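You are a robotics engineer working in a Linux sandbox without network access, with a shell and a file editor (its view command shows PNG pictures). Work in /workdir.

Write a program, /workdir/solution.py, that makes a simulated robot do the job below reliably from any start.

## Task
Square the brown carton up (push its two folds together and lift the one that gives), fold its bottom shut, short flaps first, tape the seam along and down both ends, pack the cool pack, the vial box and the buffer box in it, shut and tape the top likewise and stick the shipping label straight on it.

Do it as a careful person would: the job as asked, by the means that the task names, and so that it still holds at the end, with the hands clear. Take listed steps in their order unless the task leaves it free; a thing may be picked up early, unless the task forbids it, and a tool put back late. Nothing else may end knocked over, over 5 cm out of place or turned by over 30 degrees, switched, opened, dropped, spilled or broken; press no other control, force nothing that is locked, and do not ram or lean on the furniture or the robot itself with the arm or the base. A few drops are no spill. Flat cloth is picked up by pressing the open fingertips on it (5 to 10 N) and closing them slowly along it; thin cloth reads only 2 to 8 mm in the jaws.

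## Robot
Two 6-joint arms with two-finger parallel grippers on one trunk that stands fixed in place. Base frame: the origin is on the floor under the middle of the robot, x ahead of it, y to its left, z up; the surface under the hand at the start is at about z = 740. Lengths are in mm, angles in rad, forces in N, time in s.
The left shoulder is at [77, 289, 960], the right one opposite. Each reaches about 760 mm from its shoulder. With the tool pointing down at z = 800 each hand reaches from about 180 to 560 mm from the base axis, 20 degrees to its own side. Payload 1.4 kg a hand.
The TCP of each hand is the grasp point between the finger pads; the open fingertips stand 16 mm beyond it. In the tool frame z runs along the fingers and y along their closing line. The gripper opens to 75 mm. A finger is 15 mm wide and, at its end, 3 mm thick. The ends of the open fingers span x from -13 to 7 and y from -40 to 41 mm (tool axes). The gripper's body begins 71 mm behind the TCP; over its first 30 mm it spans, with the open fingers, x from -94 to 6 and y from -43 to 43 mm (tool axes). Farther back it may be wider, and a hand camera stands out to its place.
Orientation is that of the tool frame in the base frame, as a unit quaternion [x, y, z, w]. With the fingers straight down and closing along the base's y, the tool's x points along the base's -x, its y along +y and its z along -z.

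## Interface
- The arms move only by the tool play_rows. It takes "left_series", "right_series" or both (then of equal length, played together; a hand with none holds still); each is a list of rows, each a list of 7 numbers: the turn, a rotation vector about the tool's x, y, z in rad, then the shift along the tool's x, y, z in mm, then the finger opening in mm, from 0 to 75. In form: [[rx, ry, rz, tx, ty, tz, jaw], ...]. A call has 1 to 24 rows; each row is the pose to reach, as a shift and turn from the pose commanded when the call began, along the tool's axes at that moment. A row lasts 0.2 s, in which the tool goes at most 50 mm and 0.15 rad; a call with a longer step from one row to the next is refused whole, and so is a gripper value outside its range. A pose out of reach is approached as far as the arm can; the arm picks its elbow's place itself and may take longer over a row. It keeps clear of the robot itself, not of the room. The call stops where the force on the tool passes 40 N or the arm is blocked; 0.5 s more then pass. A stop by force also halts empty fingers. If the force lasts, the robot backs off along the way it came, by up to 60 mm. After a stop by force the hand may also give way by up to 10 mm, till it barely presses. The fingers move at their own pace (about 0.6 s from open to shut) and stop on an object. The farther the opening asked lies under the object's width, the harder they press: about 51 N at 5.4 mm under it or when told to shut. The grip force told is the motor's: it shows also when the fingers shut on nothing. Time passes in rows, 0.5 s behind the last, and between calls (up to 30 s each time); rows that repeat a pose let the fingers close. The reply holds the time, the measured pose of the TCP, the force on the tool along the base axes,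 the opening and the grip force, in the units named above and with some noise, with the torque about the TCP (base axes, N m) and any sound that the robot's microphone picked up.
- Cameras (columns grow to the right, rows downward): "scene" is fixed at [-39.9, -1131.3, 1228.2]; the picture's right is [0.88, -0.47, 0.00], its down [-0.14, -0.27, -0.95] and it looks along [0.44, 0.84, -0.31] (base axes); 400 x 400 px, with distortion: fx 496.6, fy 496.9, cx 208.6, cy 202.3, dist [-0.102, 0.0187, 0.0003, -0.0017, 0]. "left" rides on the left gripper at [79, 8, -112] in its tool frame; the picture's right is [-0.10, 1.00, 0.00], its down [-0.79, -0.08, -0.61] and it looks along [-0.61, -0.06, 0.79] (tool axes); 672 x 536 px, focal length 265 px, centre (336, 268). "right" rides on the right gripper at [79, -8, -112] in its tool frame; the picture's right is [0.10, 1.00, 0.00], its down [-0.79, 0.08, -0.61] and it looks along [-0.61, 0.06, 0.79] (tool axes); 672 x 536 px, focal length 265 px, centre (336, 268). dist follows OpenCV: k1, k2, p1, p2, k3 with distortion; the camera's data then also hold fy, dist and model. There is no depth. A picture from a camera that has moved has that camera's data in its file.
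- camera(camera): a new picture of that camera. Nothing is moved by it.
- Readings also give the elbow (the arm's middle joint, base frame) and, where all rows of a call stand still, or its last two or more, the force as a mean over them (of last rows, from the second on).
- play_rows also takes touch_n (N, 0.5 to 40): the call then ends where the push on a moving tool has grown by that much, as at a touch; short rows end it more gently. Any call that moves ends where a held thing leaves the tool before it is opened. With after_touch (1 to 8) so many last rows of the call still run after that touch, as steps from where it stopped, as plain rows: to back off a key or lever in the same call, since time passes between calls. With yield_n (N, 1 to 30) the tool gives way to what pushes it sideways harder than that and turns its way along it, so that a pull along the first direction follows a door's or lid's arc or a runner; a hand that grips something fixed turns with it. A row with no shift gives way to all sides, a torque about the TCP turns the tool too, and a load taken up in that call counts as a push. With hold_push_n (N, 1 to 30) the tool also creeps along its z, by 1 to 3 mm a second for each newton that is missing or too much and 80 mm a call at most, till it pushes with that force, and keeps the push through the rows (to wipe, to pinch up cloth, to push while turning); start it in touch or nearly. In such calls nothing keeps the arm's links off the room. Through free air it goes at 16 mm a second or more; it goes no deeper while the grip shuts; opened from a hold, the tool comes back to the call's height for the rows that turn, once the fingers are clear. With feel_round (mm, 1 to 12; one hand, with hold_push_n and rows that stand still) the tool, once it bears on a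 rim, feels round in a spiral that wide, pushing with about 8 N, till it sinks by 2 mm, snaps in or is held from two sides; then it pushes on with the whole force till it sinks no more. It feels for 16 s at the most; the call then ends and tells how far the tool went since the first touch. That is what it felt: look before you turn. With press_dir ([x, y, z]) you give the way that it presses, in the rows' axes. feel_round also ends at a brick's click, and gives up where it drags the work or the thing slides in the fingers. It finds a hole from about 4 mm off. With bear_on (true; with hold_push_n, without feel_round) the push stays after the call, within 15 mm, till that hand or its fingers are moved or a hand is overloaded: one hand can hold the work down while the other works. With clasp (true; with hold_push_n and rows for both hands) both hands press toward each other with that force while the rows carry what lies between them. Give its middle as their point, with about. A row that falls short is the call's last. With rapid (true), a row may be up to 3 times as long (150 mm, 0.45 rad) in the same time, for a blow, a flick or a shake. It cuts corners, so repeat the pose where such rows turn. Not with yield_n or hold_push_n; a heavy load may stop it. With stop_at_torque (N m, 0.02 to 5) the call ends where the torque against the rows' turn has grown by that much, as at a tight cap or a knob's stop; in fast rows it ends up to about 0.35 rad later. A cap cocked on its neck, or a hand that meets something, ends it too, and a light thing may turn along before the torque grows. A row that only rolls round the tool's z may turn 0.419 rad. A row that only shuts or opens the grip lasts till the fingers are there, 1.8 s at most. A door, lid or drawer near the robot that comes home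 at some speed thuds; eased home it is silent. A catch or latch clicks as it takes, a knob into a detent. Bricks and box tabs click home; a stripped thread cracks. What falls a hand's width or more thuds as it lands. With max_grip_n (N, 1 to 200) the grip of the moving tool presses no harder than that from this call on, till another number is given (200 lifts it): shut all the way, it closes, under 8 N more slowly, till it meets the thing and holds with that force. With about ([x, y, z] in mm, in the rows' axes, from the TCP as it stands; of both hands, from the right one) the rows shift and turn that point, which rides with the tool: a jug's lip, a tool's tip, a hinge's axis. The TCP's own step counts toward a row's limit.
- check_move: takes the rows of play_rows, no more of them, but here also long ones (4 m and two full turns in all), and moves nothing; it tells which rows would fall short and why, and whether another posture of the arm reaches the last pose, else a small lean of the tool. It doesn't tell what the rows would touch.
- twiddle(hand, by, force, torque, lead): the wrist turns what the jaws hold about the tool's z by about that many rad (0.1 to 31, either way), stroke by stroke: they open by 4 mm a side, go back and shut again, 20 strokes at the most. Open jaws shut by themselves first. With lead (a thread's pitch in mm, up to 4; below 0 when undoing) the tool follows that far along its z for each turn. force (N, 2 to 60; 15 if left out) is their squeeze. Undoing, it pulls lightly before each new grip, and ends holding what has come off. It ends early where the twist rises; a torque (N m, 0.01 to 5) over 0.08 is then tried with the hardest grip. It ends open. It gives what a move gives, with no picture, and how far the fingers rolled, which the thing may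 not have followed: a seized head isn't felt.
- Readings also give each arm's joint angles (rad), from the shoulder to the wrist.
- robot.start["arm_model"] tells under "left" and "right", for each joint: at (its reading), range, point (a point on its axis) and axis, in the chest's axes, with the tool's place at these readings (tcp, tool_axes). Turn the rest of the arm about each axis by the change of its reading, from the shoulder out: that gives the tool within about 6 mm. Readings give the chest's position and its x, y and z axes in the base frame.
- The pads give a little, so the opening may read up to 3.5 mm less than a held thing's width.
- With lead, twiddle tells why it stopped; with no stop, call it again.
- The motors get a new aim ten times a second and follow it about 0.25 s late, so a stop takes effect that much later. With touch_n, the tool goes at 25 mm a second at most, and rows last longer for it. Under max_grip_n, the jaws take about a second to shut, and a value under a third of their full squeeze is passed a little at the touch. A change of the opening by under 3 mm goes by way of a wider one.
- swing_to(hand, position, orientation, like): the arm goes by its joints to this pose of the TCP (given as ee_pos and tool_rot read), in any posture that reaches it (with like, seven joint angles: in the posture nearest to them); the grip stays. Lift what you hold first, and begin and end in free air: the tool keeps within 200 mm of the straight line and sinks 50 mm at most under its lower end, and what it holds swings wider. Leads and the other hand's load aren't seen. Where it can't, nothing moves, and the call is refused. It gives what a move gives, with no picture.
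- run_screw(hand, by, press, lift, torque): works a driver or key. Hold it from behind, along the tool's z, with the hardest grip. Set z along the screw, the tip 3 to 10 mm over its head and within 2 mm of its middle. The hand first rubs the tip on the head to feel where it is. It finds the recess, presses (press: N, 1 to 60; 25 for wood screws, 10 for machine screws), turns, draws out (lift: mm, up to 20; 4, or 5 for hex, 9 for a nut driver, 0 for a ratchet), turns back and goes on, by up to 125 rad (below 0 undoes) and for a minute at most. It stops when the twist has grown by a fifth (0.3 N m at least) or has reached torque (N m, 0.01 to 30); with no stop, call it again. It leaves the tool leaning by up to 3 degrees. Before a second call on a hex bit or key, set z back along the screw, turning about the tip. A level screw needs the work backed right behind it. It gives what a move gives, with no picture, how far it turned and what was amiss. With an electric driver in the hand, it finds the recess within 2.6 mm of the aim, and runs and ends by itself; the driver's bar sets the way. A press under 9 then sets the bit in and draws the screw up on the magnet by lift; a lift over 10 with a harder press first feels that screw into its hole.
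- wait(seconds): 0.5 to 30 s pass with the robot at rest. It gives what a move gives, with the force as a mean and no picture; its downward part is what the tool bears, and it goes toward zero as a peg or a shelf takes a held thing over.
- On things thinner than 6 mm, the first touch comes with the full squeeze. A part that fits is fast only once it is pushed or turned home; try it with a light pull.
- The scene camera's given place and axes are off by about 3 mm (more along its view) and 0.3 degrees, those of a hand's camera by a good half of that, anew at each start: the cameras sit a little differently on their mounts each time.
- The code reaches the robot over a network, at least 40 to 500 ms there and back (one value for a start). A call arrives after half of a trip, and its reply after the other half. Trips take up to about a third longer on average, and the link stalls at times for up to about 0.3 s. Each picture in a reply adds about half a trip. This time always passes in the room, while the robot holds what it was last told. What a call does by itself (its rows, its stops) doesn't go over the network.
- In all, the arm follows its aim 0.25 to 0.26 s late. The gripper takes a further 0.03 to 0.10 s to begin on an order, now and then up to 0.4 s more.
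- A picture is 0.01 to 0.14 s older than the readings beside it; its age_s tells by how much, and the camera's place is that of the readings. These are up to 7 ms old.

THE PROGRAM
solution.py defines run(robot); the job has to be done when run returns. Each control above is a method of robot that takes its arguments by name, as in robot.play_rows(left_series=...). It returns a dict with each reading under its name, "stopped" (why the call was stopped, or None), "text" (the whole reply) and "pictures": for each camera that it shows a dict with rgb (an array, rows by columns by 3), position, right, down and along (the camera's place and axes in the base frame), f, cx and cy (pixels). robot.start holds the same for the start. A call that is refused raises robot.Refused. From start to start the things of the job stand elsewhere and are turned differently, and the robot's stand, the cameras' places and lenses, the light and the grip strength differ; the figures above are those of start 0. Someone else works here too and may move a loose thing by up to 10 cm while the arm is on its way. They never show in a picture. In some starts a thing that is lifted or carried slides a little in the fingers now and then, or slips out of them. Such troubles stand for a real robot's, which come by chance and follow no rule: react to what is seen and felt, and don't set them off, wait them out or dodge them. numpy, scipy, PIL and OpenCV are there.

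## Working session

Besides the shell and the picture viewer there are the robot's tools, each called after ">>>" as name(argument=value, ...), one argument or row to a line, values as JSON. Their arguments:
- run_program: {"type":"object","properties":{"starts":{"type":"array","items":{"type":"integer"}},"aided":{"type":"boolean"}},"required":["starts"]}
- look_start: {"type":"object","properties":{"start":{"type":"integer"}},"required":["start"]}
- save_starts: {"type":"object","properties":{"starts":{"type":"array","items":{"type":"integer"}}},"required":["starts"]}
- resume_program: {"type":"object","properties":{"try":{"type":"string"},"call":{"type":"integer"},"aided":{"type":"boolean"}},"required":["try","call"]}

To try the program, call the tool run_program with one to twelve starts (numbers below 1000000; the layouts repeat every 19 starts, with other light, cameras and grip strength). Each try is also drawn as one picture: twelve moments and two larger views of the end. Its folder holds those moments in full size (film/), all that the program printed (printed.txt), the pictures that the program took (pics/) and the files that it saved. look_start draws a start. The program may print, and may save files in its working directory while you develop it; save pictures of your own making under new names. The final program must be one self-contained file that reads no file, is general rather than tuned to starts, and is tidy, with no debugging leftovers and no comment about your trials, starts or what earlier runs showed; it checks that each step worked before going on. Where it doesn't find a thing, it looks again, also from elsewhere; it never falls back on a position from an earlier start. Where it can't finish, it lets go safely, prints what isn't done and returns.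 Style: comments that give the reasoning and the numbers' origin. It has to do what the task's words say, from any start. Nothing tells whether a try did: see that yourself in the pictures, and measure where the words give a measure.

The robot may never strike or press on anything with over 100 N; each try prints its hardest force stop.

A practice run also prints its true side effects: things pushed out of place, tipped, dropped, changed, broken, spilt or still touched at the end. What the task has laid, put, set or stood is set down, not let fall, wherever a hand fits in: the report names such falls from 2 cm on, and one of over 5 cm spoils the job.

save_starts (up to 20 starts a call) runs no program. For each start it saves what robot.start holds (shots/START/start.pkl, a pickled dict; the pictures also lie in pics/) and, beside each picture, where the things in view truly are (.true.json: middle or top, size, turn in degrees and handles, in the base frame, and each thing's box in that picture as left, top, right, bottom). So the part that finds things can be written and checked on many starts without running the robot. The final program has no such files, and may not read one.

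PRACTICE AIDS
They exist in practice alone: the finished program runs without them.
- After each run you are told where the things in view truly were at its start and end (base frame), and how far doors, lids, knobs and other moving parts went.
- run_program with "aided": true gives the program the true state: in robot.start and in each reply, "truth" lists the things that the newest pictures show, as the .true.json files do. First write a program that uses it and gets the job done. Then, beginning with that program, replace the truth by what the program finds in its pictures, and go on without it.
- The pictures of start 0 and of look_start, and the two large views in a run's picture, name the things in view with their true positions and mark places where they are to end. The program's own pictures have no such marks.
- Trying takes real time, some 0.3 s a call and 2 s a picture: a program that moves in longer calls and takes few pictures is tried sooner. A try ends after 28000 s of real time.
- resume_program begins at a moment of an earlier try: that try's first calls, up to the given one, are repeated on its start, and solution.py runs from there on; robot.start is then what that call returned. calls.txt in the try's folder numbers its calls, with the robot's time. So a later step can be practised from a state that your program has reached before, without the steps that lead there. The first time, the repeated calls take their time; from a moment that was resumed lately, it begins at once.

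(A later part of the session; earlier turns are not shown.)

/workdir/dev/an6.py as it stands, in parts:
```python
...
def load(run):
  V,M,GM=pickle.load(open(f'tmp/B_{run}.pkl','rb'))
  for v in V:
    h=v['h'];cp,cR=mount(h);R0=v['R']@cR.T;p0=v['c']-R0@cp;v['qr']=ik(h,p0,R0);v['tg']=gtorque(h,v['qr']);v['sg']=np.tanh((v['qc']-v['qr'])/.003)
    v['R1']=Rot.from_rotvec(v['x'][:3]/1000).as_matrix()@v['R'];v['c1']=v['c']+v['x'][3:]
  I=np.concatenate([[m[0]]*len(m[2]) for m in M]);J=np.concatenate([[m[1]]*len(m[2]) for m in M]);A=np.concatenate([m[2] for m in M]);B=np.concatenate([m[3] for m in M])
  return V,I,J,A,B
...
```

View /workdir/tmp/m.png

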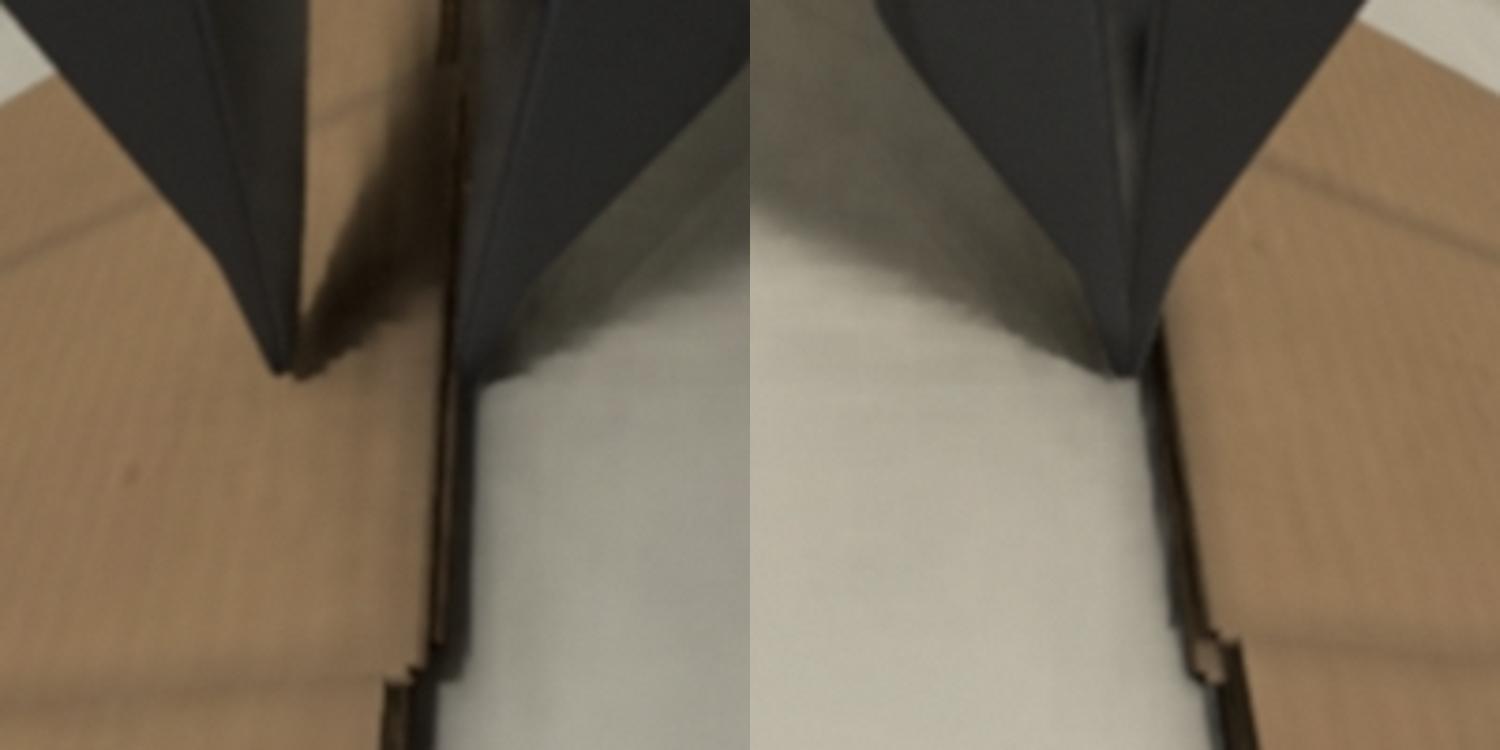

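```bash
cd /workdir && cat src/a_motion.py
```

```text
import itertools

import cv2
import numpy as np
from scipy import ndimage, sparse
from scipy.spatial.transform import Rotation

# ------------------------------------------------------------------ geometry

TABLE = 740.0
X, Y, Z = np.eye(3)
SIDE = {'left': 1.0, 'right': -1.0}
OTHER = {'left': 'right', 'right': 'left'}


class Failed(Exception):
    """A step did not work and cannot be mended where it stands."""


def vec(*values):
    return np.array(values, float)


def unit(v):
    v = np.asarray(v, float)
    return v / (np.linalg.norm(v, axis=-1, keepdims=True) + 1e-12)


def rx(a):
    c, s = np.cos(a), np.sin(a)
    return np.array([[1, 0, 0], [0, c, -s], [0, s, c]])


def ry(a):
    c, s = np.cos(a), np.sin(a)
    return np.array([[c, 0, s], [0, 1, 0], [-s, 0, c]])


def rz(a):
    c, s = np.cos(a), np.sin(a)
    return np.array([[c, -s, 0], [s, c, 0], [0, 0, 1]])


def rot(v):
    return cv2.Rodrigues(np.asarray(v, float))[0]


def rotvec(R):
    return Rotation.from_matrix(R).as_rotvec()


def wrap(a, period=2 * np.pi):
    return (a + period / 2) % period - period / 2


rad, deg = np.radians, np.degrees


class Pose:
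    """A rigid frame: origin p, axes in the columns of R."""

    def __init__(self, p=(0, 0, 0), R=np.eye(3)):
        self.p, self.R = np.array(p, float), np.array(R, float)

    def __matmul__(self, other):
        if isinstance(other, Pose):
            return Pose(self.p + self.R @ other.p, self.R @ other.R)
        return self.p + np.asarray(other, float) @ self.R.T

    def __add__(self, shift):
        return Pose(self.p + shift, self.R)

    def inv(self):
        return Pose(-self.R.T @ self.p, self.R.T)

    def turned(self, turn, about):
        Q = rot(turn)
        return Pose(about + Q @ (self.p - about), Q @ self.R)

    def toward(self, other, t):
        return Pose(self.p + t * (other.p - self.p), rot(t * rotvec(other.R @ self.R.T)) @ self.R)

    def gap(self, other):
        return np.linalg.norm(self.p - other.p), np.linalg.norm(rotvec(other.R @ self.R.T))

    @property
    def yaw(self):
        return np.arctan2(self.R[1, 0], self.R[0, 0])


def axes(z, x):
    """Tool axes with the fingers along z and the camera's side as near to x as can be."""
    z = unit(z)
    y = unit(np.cross(z, x))
    return np.column_stack([np.cross(y, z), y, z])


DOWN = axes(-Z, -X)

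# ---------------------------------------------------------------- kinematics
# Link lengths and joint ranges are those of robot.start["arm_model"] with all joints turned
# back to zero. Its third joint is fixed and left out here.

Q_LOW = vec(-2.583, -1.535, 0.035, -1.535, 0.035, -2.059)
Q_HIGH = vec(3.019, 2.059, 3.054, 1.535, 3.106, 2.059)
WRIST_TO_TCP = vec(44, 0, 166.3)


def arm_base(hand):
    return vec(60, 300 * SIDE[hand], 960)


def chain(hand, q):
    """Shoulder, elbow, wrist pitch joint and wrist centre, and the pose of the TCP."""
    s = SIDE[hand]
    R = rz(-s * q[0])
    points = [arm_base(hand) + 20 * R[:, 0]]
    for angle, link in zip(q[1:4], ((0, 0, 264), (-60, 0, 245), (0, 0, 74))):
        R = R @ ry(angle)
        points.append(points[-1] + R @ link)
    R = R @ rx(-s * q[4]) @ ry(q[5]) @ rx(s * np.pi / 2)
    return points, Pose(points[-1] + R @ WRIST_TO_TCP, R)


def forward(hand, q):
    return chain(hand, q)[1]


def inverse(hand, pose):
    """Joint angles in the elbow-up posture, or None where the pose is too far away."""
    s = SIDE[hand]
    w = pose.p - pose.R @ WRIST_TO_TCP - arm_base(hand)
    yaw = np.arctan2(w[1], w[0])
    M = rz(-yaw) @ pose.R @ rx(-s * np.pi / 2)
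    pitch = np.arctan2(-s * M[0, 1], -s * M[2, 1])
    x, z = np.hypot(w[0], w[1]) - 20 - 74 * np.sin(pitch), w[2] - 74 * np.cos(pitch)
    upper, fore = 264.0, np.hypot(60, 245)
    c = (x * x + z * z - upper ** 2 - fore ** 2) / (2 * upper * fore)
    if abs(c) > 1:
        return None
    bend = np.arccos(c)
    shoulder = np.arctan2(x, z) - np.arctan2(fore * np.sin(bend), upper + fore * c)
    elbow = bend + np.arctan2(60, 245)
    return vec(-s * yaw, shoulder, elbow, wrap(pitch - shoulder - elbow),
               np.arccos(np.clip(M[1, 1], -1, 1)), np.arctan2(-s * M[1, 0], s * M[1, 2]))


def joint_room(q):
    """How far (rad) the posture is from a joint's limit or from the stretched elbow."""
    if q is None:
        return -1.0
    return min((q - Q_LOW).min(), (Q_HIGH - q).min(), (q[2] - 0.24) / 2)


def jacobian(hand, q):
    """TCP shift (m) and turn (rad) for each joint's rad."""
    s = SIDE[hand]
    points, tcp = chain(hand, q)
    plane = rz(-s * q[0])
    joint_axes = [-s * Z] + [plane[:, 1]] * 3 + [-s * (plane @ ry(q[1:4].sum()))[:, 0], -s * tcp.R[:, 2]]
    origins = [arm_base(hand)] + points + [points[3]]
    a = np.array(joint_axes)
    return np.vstack([np.cross(a, (tcp.p - np.array(origins)) / 1000).T, a.T])


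def load_torque(hand, q, point, force):
    """Joint torques (N m) that a force (N) at a point makes."""
    J = jacobian(hand, q)
    return J[:3].T @ force + J[3:].T @ np.cross((point - forward(hand, q).p) / 1000, force)


def gravity_torque(hand, q):
    """Rough joint torques from the arm's own weight; the calibration fits their scale."""
    points, tcp = chain(hand, q)
    J = jacobian(hand, q)
    torque = np.zeros(6)
    for kg, place, joints in ((1.2, (points[0] + points[1]) / 2, 2), (1.0, (points[1] + points[2]) / 2, 3),
                              (0.45, points[3], 4), (0.4, points[3] + 30 * tcp.R[:, 2], 5),
                              (0.7, tcp @ (-40, 0, -85), 6)):
        force = -9.81 * kg * Z
        torque[:joints] += (J[:3].T @ force + J[3:].T @ np.cross((place - tcp.p) / 1000, force))[:joints]
    return torque


# Where a hand camera sits in its tool frame (the task's figures, to one more digit).
def camera_mount(hand):
    s = SIDE[hand]
    u, _, v = np.linalg.svd([[-0.0975 * s, -0.787, -0.6093], [0.9952, -0.077 * s, -0.0597 * s],
                             [0, -0.6122, 0.7907]])
    return Pose((79.2, 7.6 * s, -112.5), u @ v)


MOUNT = {hand: camera_mount(hand) for hand in SIDE}


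class ArmErrors:
    """How the true arm differs from its readings, in mm and mrad: the turn and shift of the
    camera on its mount and of the arm's foot, and for each joint an offset, a sag for each
    N m of weight, and a play toward the last motion and toward the weight."""

    def __init__(self, hand):
        self.hand, self.x = hand, np.zeros(36)

    def foot(self):
        return (Pose() + self.x[9:12]).turned(self.x[6:9] / 1000, arm_base(self.hand) + self.x[9:12])

    def slack(self, weight, lean):
        offset, sag, play, droop = self.x[12:].reshape(4, 6)
        return (offset + sag * weight + play * lean + droop * np.tanh(weight / 0.1)) / 1000

    def tool(self, q, lean=0.0, weight=None):
        weight = gravity_torque(self.hand, q) if weight is None else weight
        return self.foot() @ forward(self.hand, q + self.slack(weight, lean))

    def mount(self):
        nominal = MOUNT[self.hand]
        return Pose(nominal.p + self.x[3:6], rot(self.x[:3] / 1000) @ nominal.R)

    def joints(self, pose):
        """The readings at which the tool truly has this pose."""
        q = inverse(self.hand, self.foot().inv() @ pose)
        return None if q is None else q - self.slack(gravity_torque(self.hand, q), 0.0)


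# -------------------------------------------------------------------- motion

# Each joint comes to rest this far (rad) short of its aim, from friction.
FRICTION = vec(4.0, 12.0, 12.0, 8.0, 7.5, 6.5) / 1000
# The joints' stiffness (N m / rad), from the force readings against the lag behind the aim.
STIFFNESS = vec(80, 75, 80, 17, 13, 12)
OPEN = 75.0


class Arm:
    def __init__(self, hand, reply):
        self.hand, self.errors = hand, ArmErrors(hand)
        self.read(reply)
        self.aim = self.q.copy()        # joints of the commanded pose
        self.goal = self.q.copy()       # joints that the arm is meant to have
        self.lean = np.zeros(6)         # -1..1: the side on which each joint's friction is taken up
        self.bias = np.zeros(6)         # extra aim that makes up for loads
        self.jaw = self.width

    def read(self, reply):
        get = lambda name: np.array(reply[f'{self.hand}_{name}'], float)
        self.q = np.delete(get('joint angles'), 2)
        self.force, self.torque = get('ft_force'), get('ft_torque')
        if f'{self.hand}_mean force' in reply:
            self.force = get('mean force')
        self.width, self.grip = float(get('width')), float(get('grip_force'))

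    @property
    def pose(self):
        return self.errors.tool(self.q, self.lean)

    @property
    def meant(self):
        return self.errors.tool(self.goal)

    def room(self, pose):
        return joint_room(self.errors.joints(pose))

    def effort(self, q, force, at=(0, 0, 0)):
        """The extra aim with which the tool's point `at` exerts a force (N) without giving way."""
        return load_torque(self.hand, q, forward(self.hand, q) @ at, np.asarray(force, float)) / STIFFNESS

    def line(self, poses, step=30.0, turn=0.11):
        """Joint rows that take the tool straight from pose to pose."""
        rows, last = [], self.meant
        for pose in poses:
            far, angle = last.gap(pose)
            n = max(1, int(np.ceil(max(far / step, angle / turn) - 1e-6)))
            for t in np.arange(1, n + 1) / n:
                q = self.errors.joints(last.toward(pose, t))
                if joint_room(q) < 0:
                    raise Failed(f'the {self.hand} arm does not reach {np.round(pose.p)}')
                rows.append(q)
            last = pose
        return rows

    def arc(self, pose):
        """Joint rows that take the tool to a pose by turning all joints evenly."""
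        q = self.errors.joints(pose)
        if joint_room(q) < 0:
            raise Failed(f'the {self.hand} arm does not reach {np.round(pose.p)}')
        n = max(1, int(np.ceil(np.abs(q - self.goal).max() / 0.1)))
        return list(np.linspace(self.goal, q, n + 1)[1:])


class Body:
    """Both arms, moved in true coordinates."""

    def __init__(self, robot):
        self.robot = robot
        self.arms = {hand: Arm(hand, robot.start) for hand in SIDE}
        self.left, self.right = self.arms['left'], self.arms['right']
        self.reply = robot.start

    def take(self, reply):
        self.reply = reply
        for arm in self.arms.values():
            arm.read(reply)
        return reply

    def anchor(self, arm):
        """The commanded pose is not among the readings, so command the present one anew."""
        pose = forward(arm.hand, arm.q)
        self.take(self.robot.swing_to(
            hand=arm.hand, position=pose.p.tolist(), like=np.insert(arm.q, 2, 0).tolist(),
            orientation=Rotation.from_matrix(pose.R).as_quat().tolist()))
        arm.aim = inverse(arm.hand, pose)
        arm.goal, arm.lean, arm.bias = arm.aim.copy(), np.zeros(6), np.zeros(6)

    def play(self, paths, jaws=None, biases=None, **options):
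        """Plays joint rows ({arm: rows}) together. jaws gives an arm's opening and biases its
        load allowance, as one value or one for each row. Returns why it stopped, or None."""
        count = max(len(rows) for rows in paths.values())

        def per_row(values, dims):
            values = np.array(values, float)
            values = values[None] if values.ndim < dims else values
            at = np.linspace(0, len(values) - 1, count) if len(values) > 1 else np.zeros(count)
            low = np.floor(at).astype(int)
            part = (at - low).reshape((-1,) + (1,) * (dims - 1))
            return values[low] * (1 - part) + values[np.minimum(low + 1, len(values) - 1)] * part

        plans = {}
        for arm, rows in paths.items():
            goals = per_row(rows, 2)
            jaw = per_row((jaws or {}).get(arm, arm.jaw), 1)
            bias = per_row((biases or {}).get(arm, arm.bias), 2)
            lean, last, plan = arm.lean, arm.goal, [np.r_[arm.aim, arm.goal, arm.lean, arm.bias, arm.jaw]]
            for goal, extra, opening in zip(goals, bias, jaw):
                lean = np.clip(lean + (goal - last) / 0.002, -1, 1)
                aim = np.clip(goal + FRICTION * lean + extra, Q_LOW + 0.002, Q_HIGH - 0.002)
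                plan.append(np.r_[aim, goal, lean, extra, opening])
                last = goal
            plans[arm] = np.array(plan)

        # Split any row that would pass the limits of 50 mm and 0.15 rad.
        steps = {arm: [] for arm in plans}
        for i in range(count):
            gaps = [forward(arm.hand, plan[i, :6]).gap(forward(arm.hand, plan[i + 1, :6]))
                    for arm, plan in plans.items()]
            n = int(np.max(np.array(gaps) / (46, 0.138))) + 1
            for arm, plan in plans.items():
                part = np.linspace(plan[i], plan[i + 1], n + 1)[1:]
                part[:, 24] = plan[i + 1, 24]
                steps[arm] += list(part)

        total = len(next(iter(steps.values())))
        for part in np.array_split(np.arange(total), -(-total // 24)):
            series = {}
            for arm in plans:
                start = forward(arm.hand, arm.aim).inv()
                rows = [(start @ forward(arm.hand, steps[arm][i][:6]), steps[arm][i][24]) for i in part]
                series[arm.hand + '_series'] = [[*map(float, rotvec(pose.R)), *map(float, pose.p), float(jaw)]
                                                for pose, jaw in rows]
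            reply = self.take(self.robot.play_rows(**series, **options))
            for arm in plans:
                last = steps[arm][part[-1]]
                arm.aim, arm.goal, arm.lean, arm.bias = last[:24].reshape(4, 6).copy()
                arm.jaw = last[24]
            if reply['stopped']:
                for arm in plans:
                    self.anchor(arm)
                return reply['stopped']
        return None

    def move(self, arm, *poses, step=30.0, turn=0.11, jaw=None, **options):
        jaws = None if jaw is None else {arm: jaw}
        return self.play({arm: arm.line(poses, step, turn)}, jaws, **options)

    def swing(self, arm, pose, jaw=None):
        return self.play({arm: arm.arc(pose)}, None if jaw is None else {arm: jaw})

    def fingers(self, arm, jaw, rows=3, **options):
        return self.play({arm: [arm.goal] * rows}, {arm: jaw}, **options)

    def settle(self, *arms, within=1.2, tries=3):
        """In free air: take up what friction and load have left of the way to the goal."""
        for _ in range(tries):
            off = [arm for arm in arms if max(arm.pose.gap(arm.meant) / vec(within, within / 120)) > 1]
            if not off:
                return
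            for arm in off:
                miss = arm.goal - arm.q
                lean = np.where(np.abs(miss) > 0.0015, np.sign(miss), arm.lean)
                arm.bias = arm.bias + np.where(lean * arm.lean > 0.5, miss, 0.5 * miss)
                arm.lean = lean
            self.play({arm: [arm.goal] * 2 for arm in off})
```

```bash
cd /workdir && cat dev/devlib.py dev/mk.sh dev/mont.py dev/e2.py; ls runs; ls runs/007_start7 runs/007_start7/*|head -60
```

```text
import pickle, os, time
np.set_printoptions(precision=1,suppress=True,linewidth=170)
class Spy:
    """logs calls"""
    def __init__(s,robot): s.r=robot; s.start=robot.start; s.Refused=robot.Refused; s.log=[]; s.n=0; s.truth={}; s.note(robot.start,'start',{})
    def note(s,r,name,k):
        for t in r.get('truth') or []: s.truth[t['name']]=t
        d=dict(r); d['pictures']={c:{a:b for a,b in p.items() if a!='rgb'} for c,p in r.get('pictures',{}).items()}; d['call']=(name,k); s.log.append(d)
    def __getattr__(s,name):
        def f(**k):
            r=getattr(s.r,name)(**k); s.n+=1; s.note(r,name,k); return r
        return f
SHOTS=[]
def snap(b,cam,tag=''):
    r=b.robot.camera(camera=cam); p=r['pictures'][cam]
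    v=dict(cam=cam,rgb=p['rgb'],f=p['f'],tag=tag,truth=r.get('truth'),raw={a:x for a,x in p.items() if a!='rgb'},tools={h:(a.pose.p,a.pose.R,a.width) for h,a in b.arms.items()})
    P=Pose(p['position'],np.array([p['right'],p['down'],p['along']]).T)
    if cam!='scene':
        a=b.arms[cam]; u,_,w=np.linalg.svd(P.R); P.R=u@w
        q=inverse(cam,P@MOUNT[cam].inv()); v['q']=q; v['lean']=a.lean.copy(); P=a.errors.tool(q,a.lean)@a.errors.mount()
    v['c'],v['R']=P.p,P.R; SHOTS.append(v); return v
def carton_truth(b):
    T=b.robot.truth; o=[]
    for k in ('left wall','back wall','right wall'):
        if 'brown carton '+k in T: o.append('%s %d'%(k[0],T['brown carton '+k]['now']))
    for e in ('bottom','top'):
        o.append(e+' '+' '.join('%s%d'%(k[0],T[f'brown carton {k} {e} flap']['now']) for k in ('left','right','front','back') if f'brown carton {k} {e} flap' in T))
    for k in ('brown carton','brown carton inside'):
        if k in T: t=T[k]; o.append('%s %s y%d t%s'%(k[6:],t.get('centre',t.get('top')),t['yaw'],t.get('tilt')))
    return ' | '.join(o)
def show(b,*arms,tag=''):
    for a in arms:
        print(f"#{b.robot.n} {tag} {a.hand[0]} at",a.pose.p,'off',a.pose.p-a.meant.p,'turn',deg(rotvec(a.pose.R@a.meant.R.T)),'F',a.force,'w %.1f g %.0f'%(a.width,a.grip),b.reply['stopped'] or '',*[f'{k}:{v}' for k,v in b.reply.items() if 'sound' in k or 'hear' in k])
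def begin(robot,cal='3',anchor=True):
    b=Body(Spy(robot))
    x=pickle.load(open(f'/workdir/tmp/cal_{cal}.pkl','rb'))
    for h in SIDE: b.arms[h].errors.x=x[h].copy()
    if anchor:
        for a in b.arms.values(): b.anchor(a)
    return b
def finish(b):
    pickle.dump(b.robot.log,open('log.pkl','wb')); pickle.dump(SHOTS,open('shots.pkl','wb'))
#!/bin/bash
# mk.sh experiment.py : library + dev helpers + experiment -> solution.py
cd /workdir; cat src/[a-y]_*.py dev/devlib.py $1 > solution.py; python3 -m py_compile solution.py
import sys
from PIL import Image, ImageDraw
import os
def mont(files,out,cols=3,scale=1.0,rot=False):
    ims=[Image.open(f).convert('RGB') for f in files]
    if rot: ims=[im.rotate(180) if 'scene' not in f else im for im,f in zip(ims,files)]
    w=int(max(i.width for i in ims)*scale);h=int(max(i.height for i in ims)*scale)
    rows=(len(ims)+cols-1)//cols
    W=Image.new('RGB',(w*cols,h*rows))
    for k,(im,f) in enumerate(zip(ims,files)):
        s=min(w/im.width,h/im.height)
        im=im.resize((int(im.width*s),int(im.height*s)),Image.LANCZOS)
        ImageDraw.Draw(im).text((4,4),os.path.basename(f),fill=(255,255,0))
        W.paste(im,((k%cols)*w,(k//cols)*h))
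    W.save(out)
if __name__=='__main__':
    a=sys.argv[1:]
    mont(a[3:],a[0],int(a[1]),abs(float(a[2])),float(a[2])<0)
def shift_item(b,src,yaw,dst,yaw2,h):
    L=b.left
    P=lambda p,y,z:Pose((p[0],p[1],z),rz(rad(y))@DOWN)
    b.swing(L,P(src,yaw,860),jaw=75); b.move(L,P(src,yaw,800)); b.settle(L); b.move(L,P(src,yaw,762),step=12); b.fingers(L,0,max_grip_n=25); show(b,L)
    b.move(L,P(src,yaw,840),P(dst,yaw2,840)); b.move(L,P(dst,yaw2,762),step=15); b.fingers(L,75,max_grip_n=200); b.move(L,P(dst,yaw2,860))
def run(robot):
    b=begin(robot,'7');L,R=b.left,b.right
    try:
        shift_item(b,(370,260),-2,(310,420),0,40); shift_item(b,(502,255),-47,(440,420),0,40)
        a=rad(35)
        RL=axes((0,-np.sin(a),-np.cos(a)),-X); RR=axes((0,np.sin(a),-np.cos(a)),-X)
        lt=lambda y,z:Pose(vec(415,y,TABLE+z)-RL@(-3,0,16),RL)
        up=np.sign(RR[2,1])
        rt=lambda y,z:Pose(vec(415,y,TABLE+z)-RR@(-3,-up*12,16),RR)
        b.swing(L,lt(195,100),jaw=0); b.swing(R,rt(-200,100),jaw=24)
        b.move(L,lt(192,15),step=15); b.settle(L); b.move(L,lt(192,-1),step=4); show(b,L)
        b.move(R,rt(-200,15),step=15); b.settle(R); b.move(R,rt(-200,1),step=4); show(b,R)
        b.move(R,rt(-180,1),step=4); show(b,R,L); snap(b,'right'); snap(b,'left');print(carton_truth(b))
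        b.move(R,rt(-178,25),step=4); show(b,R,L); print(carton_truth(b))
        for f in (3,6,10,14,18,22,26):
            b.play({L:[L.goal]*4,R:[R.goal]*4},biases={L:[L.bias,L.effort(L.goal,(0,-f,-3),(-3,0,16))],R:[R.bias,R.effort(R.goal,(0,f,0),(-3,0,8))]})
            show(b,R,L,tag=str(f)); print(carton_truth(b))
            if b.robot.truth['brown carton left wall']['now']>8: break
        snap(b,'scene');snap(b,'right'); snap(b,'left')
    except Failed as e: print(e)
    finish(b)
002_start3
003_start3
004_start3
005_start22
005_start3
005_start7
006_start7
007_start7
runs/007_start7/calls.txt
runs/007_start7/film.png
runs/007_start7/log.pkl
runs/007_start7/printed.txt
runs/007_start7/shots.pkl
runs/007_start7/solution.py

runs/007_start7:
calls.txt
film
film.png
log.pkl
pics
printed.txt
shots.pkl
solution.py

runs/007_start7/film:
00_0s.png
01_5s.png
02_21s.png
03_27s.png
04_33s.png
05_39s.png
06_51s.png
07_57s.png
08_63s.png
09_69s.png
10_77s.png
11_78s.png

runs/007_start7/pics:
000_left.json
000_left.png
000_right.json
000_right.png
000_scene.json
000_scene.png
045_right.json
045_right.png
046_left.json
046_left.png
058_scene.json
058_scene.png
059_right.json
059_right.png
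060_left.json
060_left.png
```

```bash
cd /workdir && cat runs/007_start7/printed.txt | head -60; cat runs/006_start7/printed.txt | head -60; python3 -c "
import json
d=json.load(open('shots/7/pics/000_scene.true.json'))
for t in (d if isinstance(d,list) else d.get('things',d)): print(t)
"; ls shots/7 shots/7/pics
```

```text
#9  l at [365.4 259.9 760.3] off [-4.1 -0.1 -1.8] turn [-0.2  0.4 -0.2] F [-0.1 -0.2  0.6] w 0.1 g 0 
#18  l at [499.3 255.5 756.5] off [-2.1  0.5 -5.6] turn [0.3 0.4 0.3] F [-0.4 -0.3  1.1] w 45.6 g 22 
#29  l at [415.  202.  754.5] off [3.4 0.8 2.3] turn [-0.1 -0.8 -0. ] F [ 0.5 -0.3  2.2] w 0.0 g 40 
#34  r at [ 411.  -199.6  762.4] off [-0.6 -0.3  1.4] turn [-0.  -0.3  0.1] F [ 3.3 -1.9  1.2] w 23.7 g 0 
#35  r at [ 411.7 -180.2  762.6] off [-0.  -0.8  1.7] turn [-0.1 -0.1 -0.3] F [ 2.4 -1.6 -0.6] w 23.9 g 1 
#35  l at [414.6 202.  754. ] off [3.  0.8 1.8] turn [-0.1 -0.8 -0. ] F [0.2 0.  2. ] w 0.0 g 40 
l 2 | b 178 | r 2 | bottom l0 r0 f0 b0 | top l0 r0 f0 b0 | carton [415.0, 77.0, 742.0] y-90 t0 | carton inside [371.0, 77.0, 818.0] y-90 tNone
#38  r at [ 414.5 -177.6  786.4] off [ 2.8 -0.2  1.4] turn [-0.5 -0.2 -0.1] F [ 0.9 -0.8 -2.7] w 23.9 g 0 
#38  l at [414.6 201.7 754.2] off [3.  0.5 2. ] turn [-0.2 -0.8 -0. ] F [0.6 0.8 2.2] w 0.0 g 40 
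l 2 | b 178 | r 2 | bottom l0 r0 f0 b0 | top l0 r0 f0 b0 | carton [415.0, 80.0, 742.0] y-90 t0 | carton inside [371.0, 80.0, 819.0] y-90 tNone
#39 3 r at [ 413.6 -171.4  788.7] off [1.9 5.9 3.7] turn [ 0.6 -0.1  0.2] F [ 0.9  0.2 -1.3] w 23.9 g 0 
#39 3 l at [414.1 201.  753.8] off [ 2.5 -0.2  1.7] turn [-0.4 -0.6 -0.1] F [-1.1  3.1  4.9] w 0.0 g 40 
l 2 | b 178 | r 2 | bottom l0 r0 f0 b0 | top l0 r0 f0 b0 | carton [415.0, 80.0, 742.0] y-90 t0 | carton inside [371.0, 80.0, 819.0] y-90 tNone
#40 6 r at [ 411.6 -163.3  792.1] off [-0.1 14.1  7.2] turn [2.5 0.2 0.7] F [-1.1 -1.  -0.7] w 23.9 g 0 
#40 6 l at [411.3 193.4 753.8] off [-0.2 -7.8  1.6] turn [-1.7 -0.3 -0.7] F [0.  1.4 5.2] w 0.0 g 40 
l 2 | b 178 | r 2 | bottom l0 r0 f0 b0 | top l0 r0 f0 b0 | carton [415.0, 73.0, 742.0] y-90 t0 | carton inside [371.0, 73.0, 818.0] y-90 tNone
#41 10 r at [ 407.8 -151.3  797. ] off [-3.9 26.1 12. ] turn [4.9 0.8 1.7] F [-2.1 -0.8 -0.8] w 23.9 g 0 
#41 10 l at [403.1 177.2 754.5] off [ -8.5 -24.    2.4] turn [-4.4  1.1 -1.9] F [-1.   1.   2.2] w 0.0 g 40 
l 2 | b 178 | r 2 | bottom l0 r0 f0 b0 | top l0 r0 f0 b0 | carton [414.0, 56.0, 742.0] y-89 t0 | carton inside [369.0, 55.0, 818.0] y-89 tNone
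#42 14 r at [ 405.2 -140.2  802.6] off [-6.4 37.2 17.6] turn [7.3 1.2 2.2] F [-0.5 -1.2 -1.4] w 23.9 g 0 
#42 14 l at [400.3 164.7 759.7] off [-11.2 -36.5   7.5] turn [-7.2  1.5 -2.4] F [ 3.8  1.1 -0.5] w 0.0 g 40 
l 2 | b 178 | r 2 | bottom l0 r0 f0 b0 | top l0 r0 f0 b0 | carton [412.0, 44.0, 744.0] y-88 t1 | carton inside [368.0, 41.0, 821.0] y-88 tNone
#43 18 r at [ 401.8 -128.4  807.9] off [-9.9 49.  22.9] turn [9.6 2.  2.7] F [ 1.  -0.4 -1.6] w 23.9 g 0 
#43 18 l at [397.4 153.4 765.3] off [-14.2 -47.8  13.1] turn [-9.9  2.2 -2.7] F [2.9 1.6 1.3] w 0.0 g 40 
l 2 | b 178 | r 2 | bottom l0 r0 f0 b0 | top l0 r0 f0 b0 | carton [411.0, 35.0, 742.0] y-87 t0 | carton inside [366.0, 32.0, 818.0] y-87 tNone
#44 22 r at [ 399.5 -117.9  812.8] off [-12.2  59.4  27.8] turn [11.8  2.4  3.4] F [ 3.2 -1.6 -2.6] w 23.9 g 0 
#44 22 l at [393.8 141.1 770.9] off [-17.8 -60.1  18.7] turn [-12.6   3.1  -3.2] F [ 3.3  1.6 -1. ] w 0.0 g 40 
l 2 | b 178 | r 2 | bottom l0 r0 f0 b0 | top l0 r0 f0 b0 | carton [411.0, 35.0, 742.0] y-87 t0 | carton inside [366.0, 32.0, 818.0] y-87 tNone
#45 26 r at [ 396.1 -107.5  819.6] off [-15.5  69.8  34.7] turn [14.5  2.9  4.1] F [ 2.2 -0.5 -2. ] w 23.9 g 0 
#45 26 l at [389.5 130.2 777.4] off [-22.1 -71.   25.2] turn [-15.3   3.8  -4.1] F [-4.6  0.7  2.7] w 0.0 g 40 
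l 2 | b 178 | r 2 | bottom l0 r0 f0 b0 | top l0 r0 f0 b0 | carton [411.0, 35.0, 742.0] y-87 t0 | carton inside [366.0, 32.0, 818.0] y-87 tNone
#3  l at [327.2 251.7 927. ] off [-2.3  1.6 -3.1] turn [0.2 0.5 0.2] F [-2.5  1.   0.2] w 0.0 g 43 
#4  r at [ 330.  -240.6  855.1] off [ 0.4 -0.5 -0.9] turn [-0.2  0.1  0.3] F [4.7 1.6 0.1] w 0.0 g 44 
#5  r at [ 327.  -241.2  766.2] off [-2.6 -1.1 -1.8] turn [0.1 0.5 0.3] F [-1.8  0.6  2.6] w 0.0 g 44 
#6 4 r at [ 326.9 -240.8  759.5] off [-2.7 -0.7 -0.5] turn [0.1 0.5 0.4] F [ 0.6 -0.5  2.1] w 0.0 g 44 
    aim-q [  0.6  10.3   7.9 -11.5  -3.5   5.4] [-5.  4.  1.]
#7 0 r at [ 327.2 -240.8  756.9] off [-2.3 -0.6  0.9] turn [0.1 0.5 0.4] F [-1.  -0.6  5. ] w 0.0 g 44 
    aim-q [  0.8  13.9  10.6 -17.7  -3.5   5.6] [-3. -6. -4.]
#8 -4 r at [ 327.3 -240.8  756.6] off [-2.3 -0.6  4.6] turn [0.1 0.5 0.4] F [-0.8 -0.6  8.4] w 0.0 g 44 
    aim-q [  0.9  25.7  13.  -31.9  -3.5   5.8] [-5.  1.  3.]
#9 -8 r at [ 326.5 -240.9  755.9] off [-3.1 -0.8  7.8] turn [0.1 0.6 0.4] F [-2.  -1.2 11.7] w 0.0 g 44 
    aim-q [  1.   36.7  13.1 -45.   -3.5   6. ] [-6. -1.  4.]
#10 -14 r at [ 327.5 -241.3  755.5] off [-2.  -1.1 13.5] turn [0.1 0.5 0.3] F [-4.  -1.1 16.8] w 0.0 g 43 
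    aim-q [  3.2  54.4  17.8 -65.4  -3.5   6.3] [-12.  -7.   0.]
#11 -20 r at [ 327.4 -241.3  754.7] off [-2.2 -1.2 18.7] turn [0.1 0.7 0.3] F [-2.7 -0.8 20.8] w 0.0 g 44 
    aim-q [  3.4  69.5  22.9 -89.6  -3.5   6.6] [-17.  -8.  -1.]
#13  r at [ 340.1 -241.1  851.5] off [0.3 0.2 0.1] turn [-0.4  0.2  0.2] F [-4.5  2.3  1.2] w 0.0 g 43 
#14  r at [ 337.5 -237.3  775.2] off [-2.3  4.  11.9] turn [ 2.2 -0.5  0.3] F [-4.5  2.2  8.6] w 0.0 g 44 
#15 4 r at [ 343.1 -235.1  771.4] off [ 3.3  6.2 16.1] turn [ 2.9 -1.9  0.5] F [-6.   1.7 13.1] w 0.0 g 44 
    aim-q [ -4.2  49.    4.4 -39.7  47.8  19. ] [-93. -99. -28.]
#16 0 r at [ 349.1 -235.9  770.4] off [ 9.3  5.3 19.1] turn [ 3.6 -3.2  0.6] F [-5.4  1.9 14.1] w 0.0 g 44 
    aim-q [ -0.2  50.4  14.  -46.1  61.8  31. ] [-91. -90. -22.]
#17 -4 r at [ 353.8 -236.1  768.3] off [14.   5.2 21. ] turn [ 3.8 -4.6  0.6] F [-5.2  1.6 15.7] w 0.0 g 44 
    aim-q [  0.8  58.8   6.9 -32.4  70.8  33. ] [-107. -116.  -34.]
#18 -8 r at [ 357.9 -236.6  766.2] off [18.1  4.7 22.9] turn [ 3.7 -5.7  0.9] F [-6.6  1.8 15.8] w 0.0 g 44 
    aim-q [ -0.3  65.4   7.2 -30.5  72.8  39.9] [-114. -127.  -37.]
#19 -14 r at [ 363.  -236.9  764.2] off [23.2  4.4 26.9] turn [ 3.9 -6.8  1. ] F [-5.5  0.3 18.4] w 0.0 g 44 
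    aim-q [ -0.3  76.9  13.7 -31.4  79.9  41.9] [-127. -135.  -45.]
#20 -20 r at [ 369.4 -236.3  762. ] off [29.6  5.  30.6] turn [ 4.6 -8.6  1.2] F [-6.5  0.8 19.9] w 0.0 g 44 
    aim-q [ -0.3  85.6  19.5 -24.   96.9  50.9] [-143. -144.  -38.]
#28  l at [412.8 200.8 770.4] off [ 0.9 -3.4 20.1] turn [-2.1  1.2  0.7] F [-5.7  0.  15.5] w 0.0 g 43 
#31  r at [ 418.  -201.5  771.8] off [6.2 1.1 9. ] turn [ 0.8 -1.4  0.1] F [-4.8  1.8  7.2] w 30.2 g 0 
#34  r at [ 411.8 -175.8  764.1] off [ 0.1 -1.2  1.3] turn [ 0.8  0.3 -0.6] F [ 1.1 -1.  -0.5] w 30.2 g 0 
#34  l at [414.9 199.8 770.8] off [ 3.  -4.5 20.5] turn [-2.7  0.8  0.8] F [-5.9  0.  16.3] w 0.0 g 43 
l 2 | b 178 | r 2 | bottom l0 r0 f0 b0 | top l0 r0 f0 b0 | carton [416.0, 84.0, 742.0] y-90 t0 | carton inside [371.0, 84.0, 818.0] y-90 tNone
#35 15 r at [ 408.7 -172.1  797.7] off [-2.9 -0.6 -3.1] turn [ 0.5  0.8 -0.1] F [ 3.1 -1.6 -2.7] w 30.2 g 0 
#35 15 l at [415.6 199.8 770.5] off [ 3.7 -4.4 20.2] turn [-2.7  0.6  0.8] F [-5.6 -0.1 16.1] w 0.0 g 44 
l 2 | b 178 | r 2 | bottom l0 r0 f0 b0 | top l0 r0 f0 b0 | carton [415.0, 88.0, 751.0] y-90 t5 | carton inside [370.0, 95.0, 828.0] y-90 tNone
#37 45 r at [ 412.8 -138.3  862.3] off [ 1.  -2.5 -2.5] turn [-0.1  0.4 -0.3] F [-3.  -0.5 -2.5] w 30.2 g 0 
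#37 45 l at [416.8 199.8 770.7] off [ 4.9 -4.4 20.4] turn [-2.7  0.3  0.8] F [-4.8  0.6 15.8] w 0.0 g 44 
l 2 | b 178 | r 2 | bottom l0 r0 f0 b0 | top l0 r0 f0 b0 | carton [420.0, 112.0, 770.0] y-91 t15 | carton inside [375.0, 133.0, 844.0] y-91 tNone
#39 90 r at [416.4 -47.5 899.1] off [  4.5 -11.8  -7.6] turn [-2.4 -0.4 -1.4] F [-4.9 -3.7 -1.2] w 30.3 g 1 
#39 90 l at [418.1 202.9 776.3] off [ 6.2 -1.4 26. ] turn [-5.   0.8  2.2] F [-4.2  5.1 17.3] w 0.0 g 44 
l 2 | b 178 | r 2 | bottom l0 r0 f0 b0 | top l0 r0 f0 b0 | carton [427.0, 131.0, 793.0] y-91 t28 | carton inside [382.0, 167.0, 861.0] y-91 tNone
released l 2 | b 178 | r 2 | bottom l0 r0 f0 b0 | top l0 r0 f0 b0 | carton [427.0, 118.0, 742.0] y-91 t0 | carton inside [382.0, 119.0, 819.0] y-91 tNone
{'name': 'brown carton', 'centre': [415.0, 75.0, 742.0], 'size': [220.0, 101.0, 4.0], 'yaw': -90.0, 'tilt': 0, 'foot_top_z': [740.0, 743.0], 'box': [202, 250, 282, 285]}
{'name': 'cool pack', 'centre': [554.0, 380.0, 752.0], 'size': [122.0, 55.0, 24.0], 'yaw': 157.0, 'tilt': 0, 'foot_top_z': [740.0, 764.0], 'box': [83, 265, 124, 312]}
{'name': 'brown carton inside', 'top': [370.0, 75.0, 818.0], 'size': [208.0, 138.0], 'yaw': -90.0}
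{'name': 'vial box', 'centre': [370.0, 260.0, 760.0], 'size': [105.0, 52.0, 40.0], 'yaw': -2.0, 'tilt': 0, 'foot_top_z': [740.0, 780.0], 'box': [185, 269, 245, 321]}
{'name': 'buffer box', 'centre': [502.0, 255.0, 758.0], 'size': [85.0, 46.0, 36.0], 'yaw': -47.0, 'tilt': 0, 'foot_top_z': [740.0, 776.0], 'box': [154, 249, 179, 287]}
{'name': 'shipping label', 'centre': [600.0, -225.0, 815.0], 'size': [76.0, 114.0, 0.0], 'yaw': -90.0, 'tilt': 0, 'foot_top_z': [814.0, 816.0]}
{'name': 'brown carton back bottom flap', 'centre': [326.0, -75.0, 751.0], 'handles': [[296.0, -111.0, 751.0]], 'moves': 'turns', 'axis': [0.0, -1.0, 0.0], 'pivot': [364.0, -75.0, 751.0], 'now': 0.0, 'shut_open': [90.0, 0.0], 'box': [281, 215, 350, 262]}
{'name': 'brown carton left bottom flap', 'centre': [330.0, 110.0, 748.0], 'handles': [[300.0, 86.0, 749.0]], 'moves': 'turns', 'axis': [0.0, -1.0, 0.03], 'pivot': [368.0, 110.0, 748.0], 'now': 0.0, 'shut_open': [90.0, 0.0], 'box': [239, 250, 307, 297]}
{'name': 'brown carton back wall', 'centre': [415.0, -75.0, 751.0], 'moves': 'turns', 'axis': [-1.0, 0.0, 0.0], 'pivot': [415.0, -185.0, 749.0], 'now': 178.0, 'shut_open': [90.0, 0.0], 'box': [243, 203, 324, 250]}
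{'name': 'brown carton front bottom flap', 'centre': [326.0, 75.0, 742.0], 'handles': [[296.0, 111.0, 742.0]], 'moves': 'turns', 'axis': [0.0, 1.0, 0.0], 'pivot': [364.0, 75.0, 742.0], 'now': 0.0, 'shut_open': [90.0, 0.0], 'box': [241, 250, 323, 300]}
{'name': 'brown carton left wall', 'centre': [415.0, 110.0, 748.0], 'moves': 'turns', 'axis': [-1.0, 0.0, 0.0], 'pivot': [415.0, 35.0, 749.0], 'now': 2.0, 'shut_open': [90.0, 0.0], 'box': [203, 235, 278, 282]}
{'name': 'brown carton back top flap', 'centre': [504.0, -75.0, 751.0], 'handles': [[534.0, -75.0, 751.0]], 'moves': 'turns', 'axis': [0.0, 1.0, 0.0], 'pivot': [466.0, -75.0, 751.0], 'now': 0.0, 'shut_open': [90.0, 0.0], 'box': [219, 197, 290, 235]}
{'name': 'brown carton left top flap', 'centre': [500.0, 110.0, 748.0], 'handles': [[530.0, 110.0, 748.0]], 'moves': 'turns', 'axis': [0.0, 1.0, -0.03], 'pivot': [462.0, 110.0, 748.0], 'now': 0.0, 'shut_open': [90.0, 0.0], 'box': [179, 225, 243, 264]}
{'name': 'brown carton front top flap', 'centre': [504.0, 75.0, 742.0], 'handles': [[534.0, 75.0, 742.0]], 'moves': 'turns', 'axis': [0.0, -1.0, 0.0], 'pivot': [466.0, 75.0, 742.0], 'now': 0.0, 'shut_open': [90.0, 0.0], 'box': [178, 226, 242, 265]}
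{'name': 'red tape gun', 'centre': [439.0, -351.0, 769.0], 'size': [307.0, 125.0, 58.0], 'yaw': 10.0, 'tilt': 0, 'foot_top_z': [740.0, 798.0], 'handles': [[350.0, -384.0, 769.0]], 'box': [283, 157, 363, 196]}
{'name': 'label feeder', 'centre': [626.0, -225.0, 777.0], 'size': [120.0, 118.0, 75.0], 'yaw': -90.0, 'tilt': 0, 'foot_top_z': [740.0, 815.0], 'box': [241, 172, 276, 198]}
shots/7:
pics
start.pkl

shots/7/pics:
000_left.json
000_left.png
000_left.true.json
000_right.json
000_right.png
000_right.true.json
000_scene.json
000_scene.png
000_scene.true.json
```

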